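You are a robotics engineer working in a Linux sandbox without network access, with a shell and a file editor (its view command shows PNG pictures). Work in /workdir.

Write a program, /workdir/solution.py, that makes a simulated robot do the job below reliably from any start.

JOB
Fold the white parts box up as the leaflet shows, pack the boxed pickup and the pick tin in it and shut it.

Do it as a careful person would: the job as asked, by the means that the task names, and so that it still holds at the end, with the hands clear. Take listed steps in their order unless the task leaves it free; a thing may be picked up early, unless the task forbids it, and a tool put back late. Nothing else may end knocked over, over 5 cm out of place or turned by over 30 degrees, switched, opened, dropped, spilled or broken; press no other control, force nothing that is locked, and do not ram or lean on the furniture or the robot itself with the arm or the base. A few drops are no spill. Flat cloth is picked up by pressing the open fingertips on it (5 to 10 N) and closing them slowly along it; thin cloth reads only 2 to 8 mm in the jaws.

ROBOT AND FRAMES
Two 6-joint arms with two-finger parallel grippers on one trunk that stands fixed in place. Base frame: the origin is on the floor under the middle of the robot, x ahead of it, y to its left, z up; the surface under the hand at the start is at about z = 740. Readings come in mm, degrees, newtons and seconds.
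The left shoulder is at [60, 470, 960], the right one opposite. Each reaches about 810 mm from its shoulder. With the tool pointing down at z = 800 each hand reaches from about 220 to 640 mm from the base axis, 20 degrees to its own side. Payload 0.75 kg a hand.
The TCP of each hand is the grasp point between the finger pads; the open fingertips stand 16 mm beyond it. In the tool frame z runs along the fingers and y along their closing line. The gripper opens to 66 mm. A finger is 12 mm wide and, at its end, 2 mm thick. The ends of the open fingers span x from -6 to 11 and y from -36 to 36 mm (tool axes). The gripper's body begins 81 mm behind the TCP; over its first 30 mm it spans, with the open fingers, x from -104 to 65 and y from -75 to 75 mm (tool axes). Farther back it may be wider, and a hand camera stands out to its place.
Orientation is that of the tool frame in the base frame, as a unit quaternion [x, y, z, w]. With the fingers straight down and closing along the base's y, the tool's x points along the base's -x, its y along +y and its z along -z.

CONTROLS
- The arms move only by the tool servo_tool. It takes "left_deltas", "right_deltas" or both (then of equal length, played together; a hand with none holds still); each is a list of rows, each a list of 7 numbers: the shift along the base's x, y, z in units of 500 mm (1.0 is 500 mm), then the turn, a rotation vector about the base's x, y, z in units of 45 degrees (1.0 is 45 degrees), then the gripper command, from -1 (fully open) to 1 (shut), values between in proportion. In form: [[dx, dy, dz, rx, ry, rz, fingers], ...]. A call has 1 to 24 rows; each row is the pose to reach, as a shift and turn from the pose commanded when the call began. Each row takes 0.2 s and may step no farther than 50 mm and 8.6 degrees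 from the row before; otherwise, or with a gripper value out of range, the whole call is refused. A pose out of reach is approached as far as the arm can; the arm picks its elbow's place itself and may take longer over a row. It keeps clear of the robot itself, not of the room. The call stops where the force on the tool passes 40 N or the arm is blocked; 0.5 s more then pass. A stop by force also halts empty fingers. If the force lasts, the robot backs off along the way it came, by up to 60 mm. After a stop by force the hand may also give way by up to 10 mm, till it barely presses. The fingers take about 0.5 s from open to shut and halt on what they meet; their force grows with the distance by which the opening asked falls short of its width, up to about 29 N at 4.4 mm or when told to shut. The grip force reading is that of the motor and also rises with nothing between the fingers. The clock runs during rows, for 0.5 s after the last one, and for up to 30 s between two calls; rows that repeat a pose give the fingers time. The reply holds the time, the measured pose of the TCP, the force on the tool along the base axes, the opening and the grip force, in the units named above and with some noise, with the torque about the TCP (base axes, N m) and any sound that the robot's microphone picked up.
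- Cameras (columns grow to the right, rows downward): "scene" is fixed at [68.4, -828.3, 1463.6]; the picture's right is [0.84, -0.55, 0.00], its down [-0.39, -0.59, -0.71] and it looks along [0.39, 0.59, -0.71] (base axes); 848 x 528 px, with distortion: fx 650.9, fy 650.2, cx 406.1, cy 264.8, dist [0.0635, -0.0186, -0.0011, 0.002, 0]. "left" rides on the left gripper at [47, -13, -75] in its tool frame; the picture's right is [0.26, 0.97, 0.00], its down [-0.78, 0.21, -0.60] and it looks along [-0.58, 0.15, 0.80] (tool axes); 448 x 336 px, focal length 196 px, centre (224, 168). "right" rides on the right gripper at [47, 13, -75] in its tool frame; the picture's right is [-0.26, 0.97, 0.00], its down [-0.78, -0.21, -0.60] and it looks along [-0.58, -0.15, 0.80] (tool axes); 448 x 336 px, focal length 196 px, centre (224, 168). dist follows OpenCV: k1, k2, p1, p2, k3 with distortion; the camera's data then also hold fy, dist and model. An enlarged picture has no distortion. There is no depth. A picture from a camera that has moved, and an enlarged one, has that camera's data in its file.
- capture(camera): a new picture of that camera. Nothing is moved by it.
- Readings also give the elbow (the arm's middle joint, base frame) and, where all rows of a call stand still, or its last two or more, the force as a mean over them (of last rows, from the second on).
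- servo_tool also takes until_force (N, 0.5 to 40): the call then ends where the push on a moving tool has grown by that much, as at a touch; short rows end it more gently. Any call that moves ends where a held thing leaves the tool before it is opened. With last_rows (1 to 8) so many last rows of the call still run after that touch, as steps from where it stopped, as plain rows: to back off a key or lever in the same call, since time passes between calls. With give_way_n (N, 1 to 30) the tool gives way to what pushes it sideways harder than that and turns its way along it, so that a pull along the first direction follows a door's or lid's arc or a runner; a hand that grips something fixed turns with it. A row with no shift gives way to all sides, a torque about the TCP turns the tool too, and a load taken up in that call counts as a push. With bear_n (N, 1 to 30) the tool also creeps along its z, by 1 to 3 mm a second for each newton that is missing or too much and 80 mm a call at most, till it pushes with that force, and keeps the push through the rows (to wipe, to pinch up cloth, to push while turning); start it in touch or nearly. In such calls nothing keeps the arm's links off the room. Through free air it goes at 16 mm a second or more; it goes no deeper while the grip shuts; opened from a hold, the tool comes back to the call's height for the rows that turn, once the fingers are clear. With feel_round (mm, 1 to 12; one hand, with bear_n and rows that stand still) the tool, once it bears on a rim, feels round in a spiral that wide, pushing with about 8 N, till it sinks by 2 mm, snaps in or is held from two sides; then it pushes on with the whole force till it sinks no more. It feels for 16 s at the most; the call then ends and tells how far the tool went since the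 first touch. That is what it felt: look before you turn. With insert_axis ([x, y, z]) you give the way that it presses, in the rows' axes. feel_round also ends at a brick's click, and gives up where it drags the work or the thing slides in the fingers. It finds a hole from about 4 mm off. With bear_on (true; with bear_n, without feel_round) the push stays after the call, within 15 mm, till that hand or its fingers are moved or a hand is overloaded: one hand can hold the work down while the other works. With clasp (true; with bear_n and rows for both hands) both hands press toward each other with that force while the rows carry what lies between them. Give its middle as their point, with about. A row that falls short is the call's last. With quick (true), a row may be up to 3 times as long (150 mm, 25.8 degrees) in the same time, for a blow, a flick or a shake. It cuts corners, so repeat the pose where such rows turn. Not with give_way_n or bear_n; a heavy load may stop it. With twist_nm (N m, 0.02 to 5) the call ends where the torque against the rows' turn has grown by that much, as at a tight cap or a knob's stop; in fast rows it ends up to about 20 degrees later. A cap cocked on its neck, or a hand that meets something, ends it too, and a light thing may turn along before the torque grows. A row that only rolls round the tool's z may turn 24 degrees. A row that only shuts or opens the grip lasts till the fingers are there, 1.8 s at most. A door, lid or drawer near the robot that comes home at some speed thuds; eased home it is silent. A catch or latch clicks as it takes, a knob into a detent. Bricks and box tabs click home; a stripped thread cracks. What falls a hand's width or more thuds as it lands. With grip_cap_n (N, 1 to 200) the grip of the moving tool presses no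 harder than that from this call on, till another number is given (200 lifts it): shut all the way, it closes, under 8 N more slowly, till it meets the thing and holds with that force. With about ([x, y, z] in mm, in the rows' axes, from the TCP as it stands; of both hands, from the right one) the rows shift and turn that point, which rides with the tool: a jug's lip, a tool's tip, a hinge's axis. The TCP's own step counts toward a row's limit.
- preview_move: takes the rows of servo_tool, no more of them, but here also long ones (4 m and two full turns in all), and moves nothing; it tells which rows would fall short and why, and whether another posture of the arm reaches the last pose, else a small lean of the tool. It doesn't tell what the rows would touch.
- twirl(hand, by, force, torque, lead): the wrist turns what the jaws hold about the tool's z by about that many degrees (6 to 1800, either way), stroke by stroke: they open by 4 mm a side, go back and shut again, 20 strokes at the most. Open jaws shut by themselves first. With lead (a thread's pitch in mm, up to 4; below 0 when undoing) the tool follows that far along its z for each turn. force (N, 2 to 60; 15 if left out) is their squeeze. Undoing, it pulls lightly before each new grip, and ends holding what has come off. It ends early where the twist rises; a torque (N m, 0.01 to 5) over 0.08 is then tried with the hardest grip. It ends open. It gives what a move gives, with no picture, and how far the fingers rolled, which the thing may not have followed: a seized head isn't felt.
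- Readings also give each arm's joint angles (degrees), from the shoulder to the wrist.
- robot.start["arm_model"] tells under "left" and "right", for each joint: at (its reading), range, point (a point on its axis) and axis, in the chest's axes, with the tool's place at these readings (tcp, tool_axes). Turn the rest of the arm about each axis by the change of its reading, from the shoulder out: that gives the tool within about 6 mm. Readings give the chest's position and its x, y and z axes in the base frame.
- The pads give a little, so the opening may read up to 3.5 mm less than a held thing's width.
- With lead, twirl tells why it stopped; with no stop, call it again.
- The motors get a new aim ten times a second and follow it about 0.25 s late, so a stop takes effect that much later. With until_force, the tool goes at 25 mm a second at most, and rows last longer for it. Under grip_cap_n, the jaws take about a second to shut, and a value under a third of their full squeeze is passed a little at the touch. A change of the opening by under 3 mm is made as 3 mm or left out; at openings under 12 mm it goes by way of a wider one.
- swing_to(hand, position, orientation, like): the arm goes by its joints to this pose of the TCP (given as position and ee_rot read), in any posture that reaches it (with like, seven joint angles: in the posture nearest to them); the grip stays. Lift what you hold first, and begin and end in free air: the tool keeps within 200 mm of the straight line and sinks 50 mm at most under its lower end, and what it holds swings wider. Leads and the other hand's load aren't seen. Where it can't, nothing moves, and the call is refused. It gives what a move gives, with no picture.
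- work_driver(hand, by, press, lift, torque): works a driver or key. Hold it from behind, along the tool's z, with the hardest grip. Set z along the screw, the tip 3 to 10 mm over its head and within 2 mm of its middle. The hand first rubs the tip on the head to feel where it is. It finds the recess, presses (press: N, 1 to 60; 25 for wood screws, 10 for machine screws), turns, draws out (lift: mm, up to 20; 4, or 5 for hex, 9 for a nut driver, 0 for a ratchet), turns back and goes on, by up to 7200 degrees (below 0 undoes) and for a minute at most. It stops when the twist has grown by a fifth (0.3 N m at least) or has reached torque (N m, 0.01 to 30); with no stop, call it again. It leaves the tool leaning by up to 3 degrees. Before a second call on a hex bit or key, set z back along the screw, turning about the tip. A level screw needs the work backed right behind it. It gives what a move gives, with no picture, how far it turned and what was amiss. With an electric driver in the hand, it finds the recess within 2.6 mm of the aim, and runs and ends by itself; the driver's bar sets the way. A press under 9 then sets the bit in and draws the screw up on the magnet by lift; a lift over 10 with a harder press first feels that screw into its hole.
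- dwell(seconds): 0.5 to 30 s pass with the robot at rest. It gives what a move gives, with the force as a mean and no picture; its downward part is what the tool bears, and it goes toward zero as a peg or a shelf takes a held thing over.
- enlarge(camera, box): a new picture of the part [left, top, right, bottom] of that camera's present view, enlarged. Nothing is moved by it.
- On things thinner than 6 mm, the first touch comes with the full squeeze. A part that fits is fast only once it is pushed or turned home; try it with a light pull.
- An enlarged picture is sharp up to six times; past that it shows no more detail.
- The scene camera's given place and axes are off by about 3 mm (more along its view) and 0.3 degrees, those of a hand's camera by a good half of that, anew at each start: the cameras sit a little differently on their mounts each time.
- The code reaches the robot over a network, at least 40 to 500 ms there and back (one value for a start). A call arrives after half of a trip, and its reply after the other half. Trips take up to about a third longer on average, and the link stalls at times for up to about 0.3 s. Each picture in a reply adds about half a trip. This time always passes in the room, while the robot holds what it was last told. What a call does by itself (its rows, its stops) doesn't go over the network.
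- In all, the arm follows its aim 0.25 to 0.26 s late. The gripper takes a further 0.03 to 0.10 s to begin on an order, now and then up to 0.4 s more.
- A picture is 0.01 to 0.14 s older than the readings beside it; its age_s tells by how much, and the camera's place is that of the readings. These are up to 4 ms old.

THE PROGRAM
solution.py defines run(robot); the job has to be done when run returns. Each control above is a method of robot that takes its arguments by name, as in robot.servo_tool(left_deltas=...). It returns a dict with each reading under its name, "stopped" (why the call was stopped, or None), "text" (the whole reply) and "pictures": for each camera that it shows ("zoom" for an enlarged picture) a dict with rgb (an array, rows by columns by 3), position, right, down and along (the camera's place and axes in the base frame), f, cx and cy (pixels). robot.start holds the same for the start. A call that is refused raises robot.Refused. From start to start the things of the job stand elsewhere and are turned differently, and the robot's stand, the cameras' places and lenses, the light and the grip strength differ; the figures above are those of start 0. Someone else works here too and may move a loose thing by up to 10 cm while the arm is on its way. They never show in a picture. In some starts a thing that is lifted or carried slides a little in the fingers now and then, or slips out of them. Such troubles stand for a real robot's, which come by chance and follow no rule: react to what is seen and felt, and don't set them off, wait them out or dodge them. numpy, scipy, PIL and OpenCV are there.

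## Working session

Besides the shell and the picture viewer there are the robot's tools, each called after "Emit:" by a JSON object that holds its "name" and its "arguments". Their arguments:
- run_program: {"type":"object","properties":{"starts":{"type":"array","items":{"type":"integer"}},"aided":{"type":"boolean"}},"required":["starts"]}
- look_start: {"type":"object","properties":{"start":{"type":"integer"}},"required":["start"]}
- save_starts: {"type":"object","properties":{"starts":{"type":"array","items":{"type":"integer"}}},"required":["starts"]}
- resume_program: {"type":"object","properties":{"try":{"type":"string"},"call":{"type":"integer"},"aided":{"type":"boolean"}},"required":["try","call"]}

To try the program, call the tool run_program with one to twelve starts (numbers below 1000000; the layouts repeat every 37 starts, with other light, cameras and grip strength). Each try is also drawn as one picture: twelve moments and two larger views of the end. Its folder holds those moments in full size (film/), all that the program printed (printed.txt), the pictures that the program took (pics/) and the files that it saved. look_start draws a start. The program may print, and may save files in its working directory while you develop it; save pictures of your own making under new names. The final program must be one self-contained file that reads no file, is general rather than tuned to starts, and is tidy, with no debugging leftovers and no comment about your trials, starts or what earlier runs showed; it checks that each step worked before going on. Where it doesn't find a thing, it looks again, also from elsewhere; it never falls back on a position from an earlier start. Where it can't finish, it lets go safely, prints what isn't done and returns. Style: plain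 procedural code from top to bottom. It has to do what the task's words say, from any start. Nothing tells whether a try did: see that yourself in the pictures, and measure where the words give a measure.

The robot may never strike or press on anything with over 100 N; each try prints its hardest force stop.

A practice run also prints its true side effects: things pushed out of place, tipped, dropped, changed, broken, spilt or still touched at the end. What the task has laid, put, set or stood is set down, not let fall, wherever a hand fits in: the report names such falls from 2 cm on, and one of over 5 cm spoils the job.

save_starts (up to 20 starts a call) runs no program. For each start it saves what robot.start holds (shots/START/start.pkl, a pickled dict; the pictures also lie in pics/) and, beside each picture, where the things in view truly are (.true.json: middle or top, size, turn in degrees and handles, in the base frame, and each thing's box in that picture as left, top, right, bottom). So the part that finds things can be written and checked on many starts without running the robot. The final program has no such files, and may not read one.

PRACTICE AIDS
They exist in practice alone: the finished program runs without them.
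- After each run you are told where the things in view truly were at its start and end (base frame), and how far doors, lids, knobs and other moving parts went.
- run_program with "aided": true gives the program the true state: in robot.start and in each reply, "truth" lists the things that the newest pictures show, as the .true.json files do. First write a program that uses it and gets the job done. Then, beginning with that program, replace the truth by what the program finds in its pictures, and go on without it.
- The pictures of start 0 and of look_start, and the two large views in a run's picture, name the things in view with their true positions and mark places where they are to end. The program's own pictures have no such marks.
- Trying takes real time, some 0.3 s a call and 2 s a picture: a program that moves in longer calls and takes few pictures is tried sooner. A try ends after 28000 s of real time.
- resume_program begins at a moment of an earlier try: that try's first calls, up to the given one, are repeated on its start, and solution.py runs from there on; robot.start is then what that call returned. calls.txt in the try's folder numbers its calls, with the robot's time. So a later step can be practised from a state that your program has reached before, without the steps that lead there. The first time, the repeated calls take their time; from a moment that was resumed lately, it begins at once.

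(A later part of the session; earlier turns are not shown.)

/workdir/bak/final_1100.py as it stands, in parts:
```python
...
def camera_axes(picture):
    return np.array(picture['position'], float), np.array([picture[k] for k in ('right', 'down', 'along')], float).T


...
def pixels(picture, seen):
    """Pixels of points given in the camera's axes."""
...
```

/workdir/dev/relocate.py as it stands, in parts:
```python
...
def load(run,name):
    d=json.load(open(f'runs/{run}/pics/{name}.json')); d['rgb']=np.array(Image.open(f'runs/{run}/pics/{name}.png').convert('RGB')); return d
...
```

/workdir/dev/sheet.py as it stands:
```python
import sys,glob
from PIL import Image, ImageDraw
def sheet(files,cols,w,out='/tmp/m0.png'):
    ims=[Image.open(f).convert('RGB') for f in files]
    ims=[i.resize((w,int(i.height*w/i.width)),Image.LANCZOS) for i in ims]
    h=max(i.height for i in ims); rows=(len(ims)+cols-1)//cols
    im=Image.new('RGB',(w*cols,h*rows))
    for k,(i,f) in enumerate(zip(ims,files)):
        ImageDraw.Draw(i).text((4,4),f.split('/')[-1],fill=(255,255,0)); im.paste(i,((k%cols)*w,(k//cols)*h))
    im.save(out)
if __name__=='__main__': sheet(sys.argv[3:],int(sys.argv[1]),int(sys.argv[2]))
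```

View /workdir/runs/075_start30/film.png

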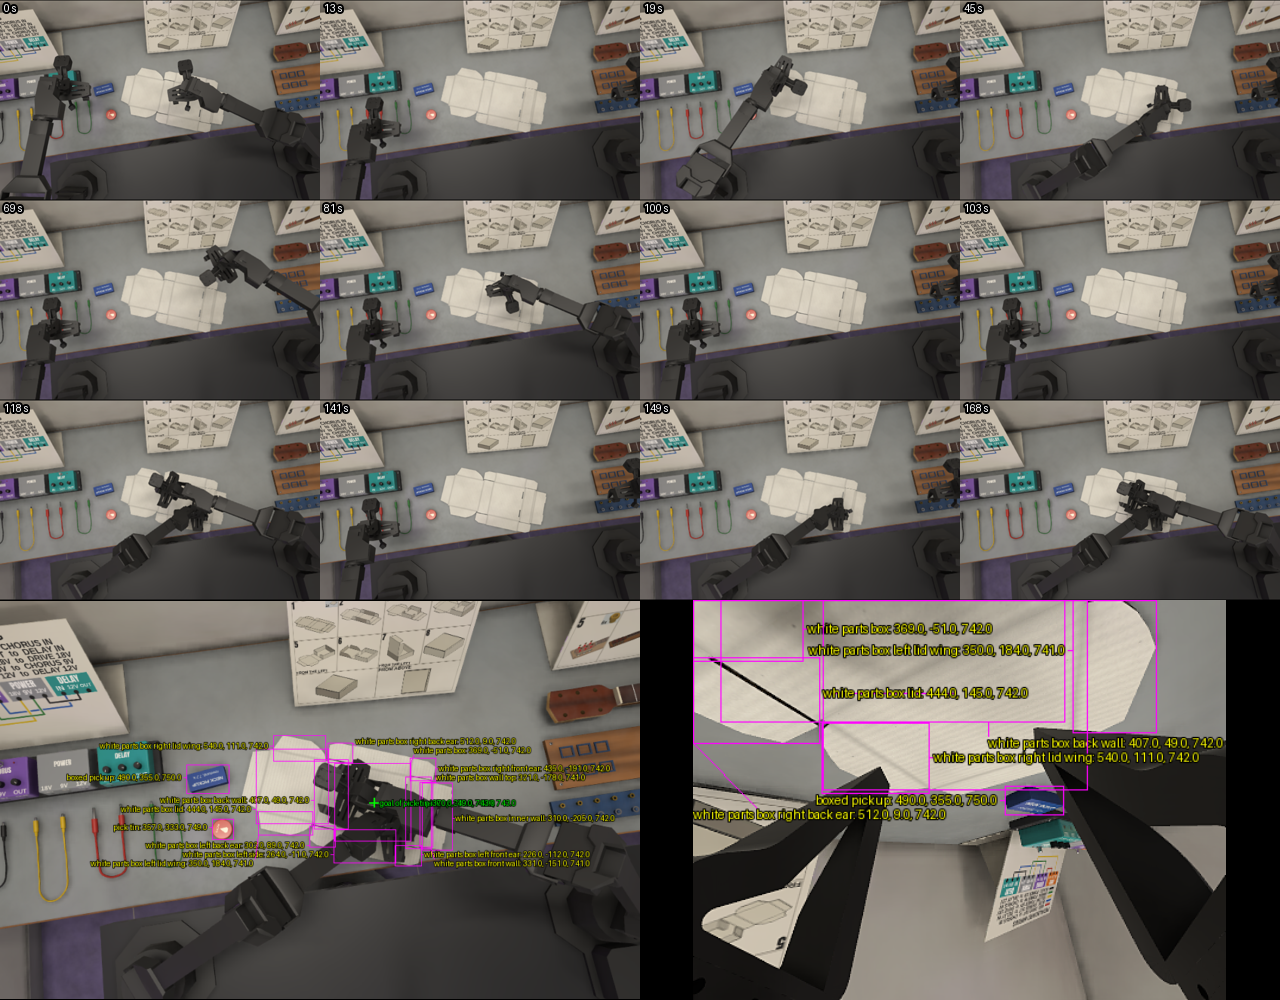

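```bash
cd /workdir; cat runs/075_start30/calls.txt | tail -45; ls runs/075_start30/pics | grep png | tr '\n' ' '; ls shots | tr '\n' ' '
```

```text
36 87.3 s capture
37 90.0 s servo_tool
38 91.2 s servo_tool
39 91.4 s capture
40 97.0 s servo_tool
41 99.5 s servo_tool
42 99.6 s capture
43 102.5 s enlarge
44 102.9 s capture
45 103.4 s capture
46 103.7 s capture
47 108.5 s servo_tool
48 108.7 s capture
49 110.5 s servo_tool
50 111.8 s servo_tool
51 113.6 s servo_tool
52 117.9 s servo_tool
53 118.0 s capture
54 120.3 s servo_tool
55 121.7 s servo_tool
56 123.6 s servo_tool
57 125.7 s servo_tool
58 130.6 s servo_tool
59 132.0 s servo_tool
60 134.0 s servo_tool
61 138.9 s servo_tool
62 139.0 s enlarge
63 140.6 s capture
64 140.9 s capture
65 145.8 s servo_tool
66 146.0 s capture
67 147.9 s servo_tool
68 149.1 s servo_tool
69 150.9 s servo_tool
70 155.0 s servo_tool
71 155.1 s capture
72 157.4 s servo_tool
73 158.9 s servo_tool
74 160.1 s servo_tool
75 162.2 s servo_tool
76 163.5 s servo_tool
77 165.1 s servo_tool
78 166.0 s servo_tool
79 167.2 s servo_tool
80 168.1 s servo_tool
000_left.png 000_right.png 000_scene.png 004_scene.png 005_zoom.png 007_scene.png 011_left.png 015_left.png 020_left.png 025_left.png 029_left.png 036_right.png 040_right.png 044_right.png 048_right.png 051_right.png 055_scene.png 056_zoom.png 057_scene.png 058_scene.png 059_scene.png 061_left.png 068_right.png 079_zoom.png 080_scene.png 081_scene.png 083_left.png 089_right.png 0 1 10 11 12 13 14 15 16 17 18 19 2 3 4 5 6 7 8 9 # Notes (dev)
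```

```bash
cd /workdir; python3 - <<'EOF'
import json,glob,numpy as np
for s in range(20):
    d=json.load(open(f'shots/{s}/pics/000_scene.json')); print(s,d['position'],np.round(d['along'],2))
for s in range(20,32):
    d=json.load(open(f'runs/075_start{s}/pics/000_scene.json')); print(s,d['position'],np.round(d['along'],2))
EOF
```

```text
0 [68.4, -828.3, 1463.6] [ 0.39  0.59 -0.71]
1 [-93.8, 142.7, 2021.6] [ 0.35 -0.15 -0.93]
2 [19.5, -430.1, 2071.2] [ 0.29  0.28 -0.91]
3 [294.7, 80.8, 1756.2] [ 0.24 -0.16 -0.96]
4 [195.9, -79.7, 1768.6] [ 0.18  0.09 -0.98]
5 [198.5, -180.1, 1748.2] [ 0.19  0.18 -0.97]
6 [-122.9, -124.2, 2089.2] [ 0.39  0.04 -0.92]
7 [232.5, 93.6, 1801.8] [ 0.11 -0.03 -0.99]
8 [109.9, -20.1, 1718.9] [ 0.21 -0.18 -0.96]
9 [-124.9, -1120.6, 1502.8] [ 0.41  0.73 -0.55]
10 [144.8, 11.8, 1771.4] [ 0.32 -0.06 -0.94]
11 [205.9, -155.6, 1806.9] [ 0.19  0.15 -0.97]
12 [256.5, -28.7, 1768.2] [ 0.18  0.   -0.98]
13 [285.7, -221.3, 1752.4] [ 0.16  0.2  -0.97]
14 [201.6, 87.5, 1824.4] [ 0.15  0.02 -0.99]
15 [169.6, -133.1, 1771.3] [ 0.13  0.16 -0.98]
16 [81.0, -116.6, 1749.6] [ 0.3   0.04 -0.95]
17 [41.4, -1002.5, 1634.1] [ 0.32  0.71 -0.63]
18 [207.0, 85.4, 1782.0] [ 0.19  0.   -0.98]
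19 [229.3, -126.5, 1743.2] [ 0.19  0.08 -0.98]
20 [239.1, -19.3, 1754.5] [ 0.18 -0.01 -0.98]
21 [228.0, 4.9, 1777.9] [ 0.17  0.01 -0.99]
22 [200.0, 10.3, 1962.4] [ 0.25 -0.08 -0.97]
23 [244.9, 53.1, 1770.2] [ 0.17 -0.04 -0.99]
24 [101.9, -99.3, 1777.0] [ 0.22  0.02 -0.98]
25 [64.5, -232.0, 1764.7] [ 0.33  0.13 -0.94]
26 [198.5, -79.1, 1792.5] [ 0.26 -0.01 -0.97]
27 [40.0, -202.8, 2086.8] [ 0.27  0.03 -0.96]
28 [236.3, 257.3, 1700.4] [ 0.17 -0.29 -0.94]
29 [136.9, -712.8, 1472.8] [ 0.24  0.72 -0.65]
30 [237.7, 145.1, 1781.8] [ 0.16 -0.02 -0.99]
31 [-21.9, -14.2, 1724.4] [ 0.42  0.04 -0.91]
```

View /workdir/runs/075_start30/pics/057_scene.png

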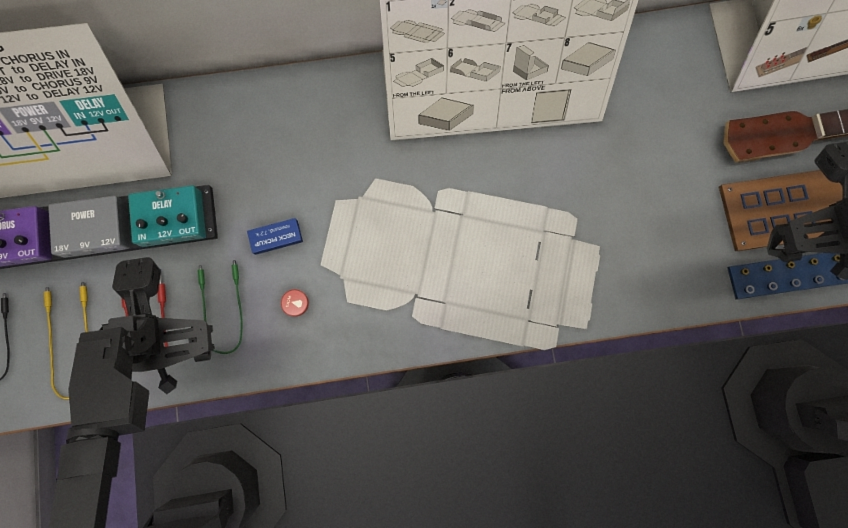

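```bash
cd /workdir; python3 - <<'EOF'
import json,glob,numpy as np
rows=[]
for f in glob.glob('runs/075_start*/pics/*_left.json')+glob.glob('runs/075_start*/pics/*_right.json'):
    d=json.load(open(f))
    if 'along' in d and d['position'][2]<900: rows.append((d['along'][0],f,np.round(d['position']),np.round(d['along'],2)))
rows.sort(key=lambda r:r[0])
for r in rows[:12]: print(r)
import os
os.system('python3 dev/sheet.py 3 600 shots/9/pics/000_scene.png shots/17/pics/000_scene.png '+' '.join(r[1].replace('.json','.png') for r in rows[:12:3]))
EOF
```

```text
(-0.5575, 'runs/075_start21/pics/700_right.json', array([ 396., -198.,  896.]), array([-0.56, -0.71, -0.43]))
(-0.5324, 'runs/075_start22/pics/062_left.json', array([558., 142., 860.]), array([-0.53, -0.26, -0.81]))
(-0.506, 'runs/075_start24/pics/680_right.json', array([ 393., -188.,  895.]), array([-0.51, -0.75, -0.43]))
(-0.3225, 'runs/075_start30/pics/029_left.json', array([386., -76., 879.]), array([-0.32, -0.69, -0.65]))
(-0.2964, 'runs/075_start29/pics/834_left.json', array([601., 182., 868.]), array([-0.3 ,  0.39, -0.87]))
(-0.2326, 'runs/075_start27/pics/083_left.json', array([517.,  81., 878.]), array([-0.23, -0.32, -0.92]))
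(-0.1789, 'runs/075_start26/pics/057_left.json', array([498.,  45., 874.]), array([-0.18,  0.4 , -0.9 ]))
(-0.125, 'runs/075_start30/pics/015_left.json', array([373., -43., 864.]), array([-0.12, -0.87, -0.48]))
(-0.115, 'runs/075_start26/pics/103_right.json', array([ 559., -428.,  896.]), array([-0.12,  0.86, -0.5 ]))
(-0.1009, 'runs/075_start22/pics/721_left.json', array([548., 258., 872.]), array([-0.1 , -0.39, -0.92]))
(-0.0922, 'runs/075_start23/pics/666_left.json', array([391., 310., 866.]), array([-0.09, -0.57, -0.81]))
(-0.0884, 'runs/075_start23/pics/693_left.json', array([392., 308., 867.]), array([-0.09, -0.57, -0.82]))
```

View /tmp/m0.png

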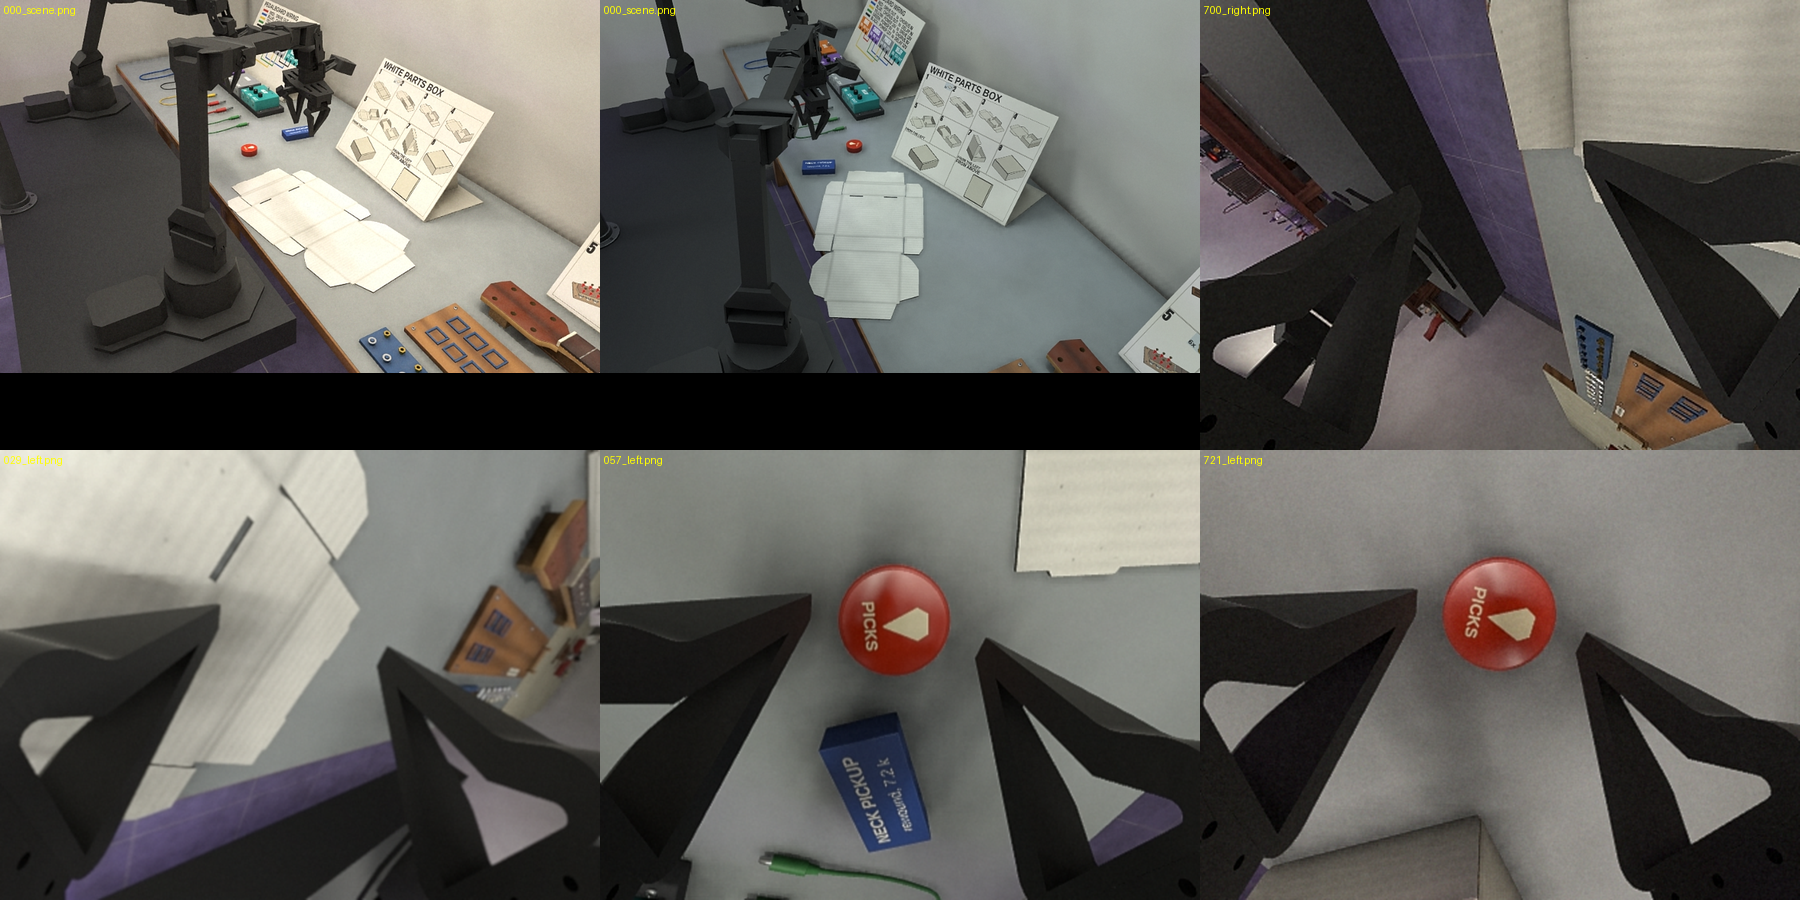

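```bash
cd /workdir; cat > /tmp/pl.py <<'EOF'
exec(open('/workdir/bak/final_1100.py').read())
import json
from PIL import Image
def load(f):
    d=json.load(open(f+'.json')); d['rgb']=np.array(Image.open(f+'.png').convert('RGB')); return d
def proj(d,P):
    eye,R=camera_axes(d); return pixels(d,(np.array(P,float)-eye)@R)
outs=[]
for f,k,box in (('shots/9/pics/000_scene',4,(330,380,470,520)),('shots/0/pics/000_scene',1,None),('runs/075_start21/pics/700_right',2,None),('runs/075_start22/pics/062_left',2,None)):
    d=load(f); im=np.uint8(255*(d['rgb']/255.)**.5); im=cv2.resize(im,None,fx=k,fy=k,interpolation=cv2.INTER_CUBIC)
    for z,c in ((833,(255,0,0)),(800,(255,255,0)),(770,(0,255,0)),(740,(0,255,255))):
        for y in range(-700,500,20):
            eye,R=camera_axes(d)
            if ((np.array([172,y,z])-eye)@R)[2]>20:
                p=(proj(d,[172,y,z])+.5)*k
                if abs(p).max()<5000: cv2.circle(im,(int(p[0]),int(p[1])),2,c,-1)
    if box: im=im[box[1]*k:box[3]*k,box[0]*k:box[2]*k]
    Image.fromarray(im).save(f'/tmp/q{len(outs)}.png'); outs.append(f'/tmp/q{len(outs)}.png')
import os; os.system('python3 dev/sheet.py 2 750 '+' '.join(outs))
EOF
python3 /tmp/pl.py
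```

```text
(no output)
```

View /tmp/m0.png

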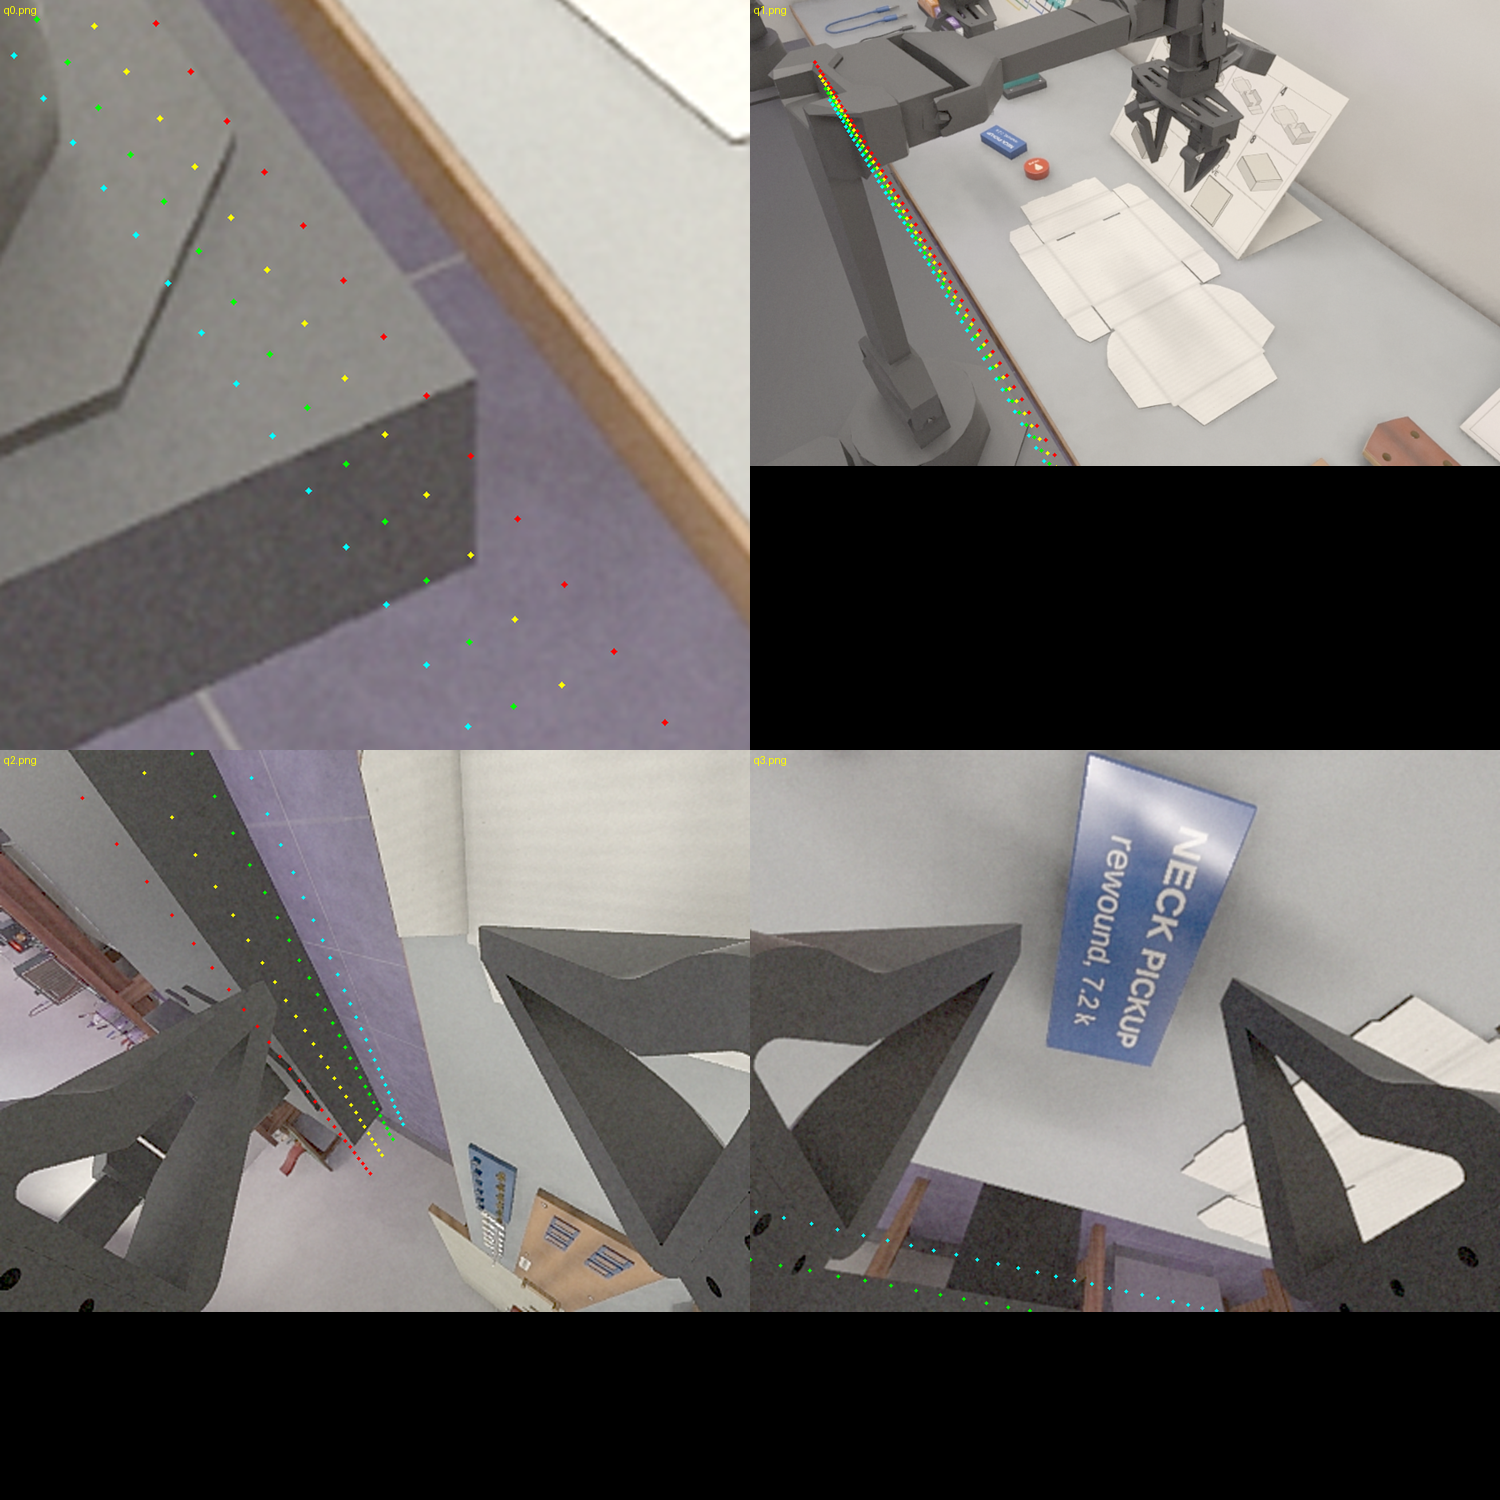

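```bash
cd /workdir; cat > /tmp/pl.py <<'EOF'
exec(open('/workdir/bak/final_1100.py').read())
import json,glob
from PIL import Image
def proj(d,P):
    eye,R=camera_axes(d); return pixels(d,(np.array(P,float)-eye)@R)
c=[]
for f in glob.glob('runs/07[05]_start*/pics/*_left.json')+glob.glob('runs/07[05]_start*/pics/*_right.json'):
    d=json.load(open(f))
    if 'along' not in d: continue
    eye,R=camera_axes(d); P=np.array([80,0,690.])
    if ((P-eye)@R)[2]<50: continue
    p=proj(d,P); t=(180-P[0])/(eye[0]-P[0]); z=P[2]+t*(eye[2]-P[2])
    if 15<p[0]<433 and 15<p[1]<322 and z<760: c.append((eye[1],f[:-5],np.round(eye),np.round(p)))
c.sort(key=lambda r:r[0]); print(len(c))
outs=[]
for r in [c[int(i)] for i in np.linspace(0,len(c)-1,9)]:
    print(r[1:]); f=r[1]; k=2
    d=json.load(open(f+'.json')); im=np.array(Image.open(f+'.png').convert('RGB')); im=np.uint8(255*(im/255.)**.5); im=cv2.resize(im,None,fx=k,fy=k,interpolation=cv2.INTER_CUBIC)
    for h,col in ((60,(255,0,0)),(90,(0,255,0))):
        for x,y in ((h,h),(h,-h),(-h,h),(-h,-h)):
            for z in range(560,770,15):
                p=(proj(d,[x,y,z])+.5)*k
                if abs(p).max()<5000: cv2.circle(im,(int(p[0]),int(p[1])),2,col,-1)
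    Image.fromarray(im).save(f'/tmp/q{len(outs)}.png'); outs.append(f'/tmp/q{len(outs)}.png')
import os; os.system('python3 dev/sheet.py 3 600 '+' '.join(outs))
EOF
python3 /tmp/pl.py
```

```text
60
('runs/075_start26/pics/103_right', array([ 559., -428.,  896.]), array([382., 172.]))
('runs/075_start24/pics/236_right', array([411., -79., 907.]), array([126.,  20.]))
('runs/075_start30/pics/044_right', array([453., -16., 908.]), array([261., 283.]))
('runs/075_start23/pics/722_left', array([458.,  19., 925.]), array([172., 305.]))
('runs/075_start21/pics/813_left', array([460.,  23., 914.]), array([196., 312.]))
('runs/075_start20/pics/832_left', array([450.,  31., 916.]), array([170., 308.]))
('runs/070_start151/pics/757_left', array([465.,  38., 918.]), array([180., 287.]))
('runs/070_start151/pics/375_left', array([478.,  98., 945.]), array([431., 144.]))
('runs/075_start23/pics/663_left', array([397., 313., 908.]), array([ 86., 255.]))
```

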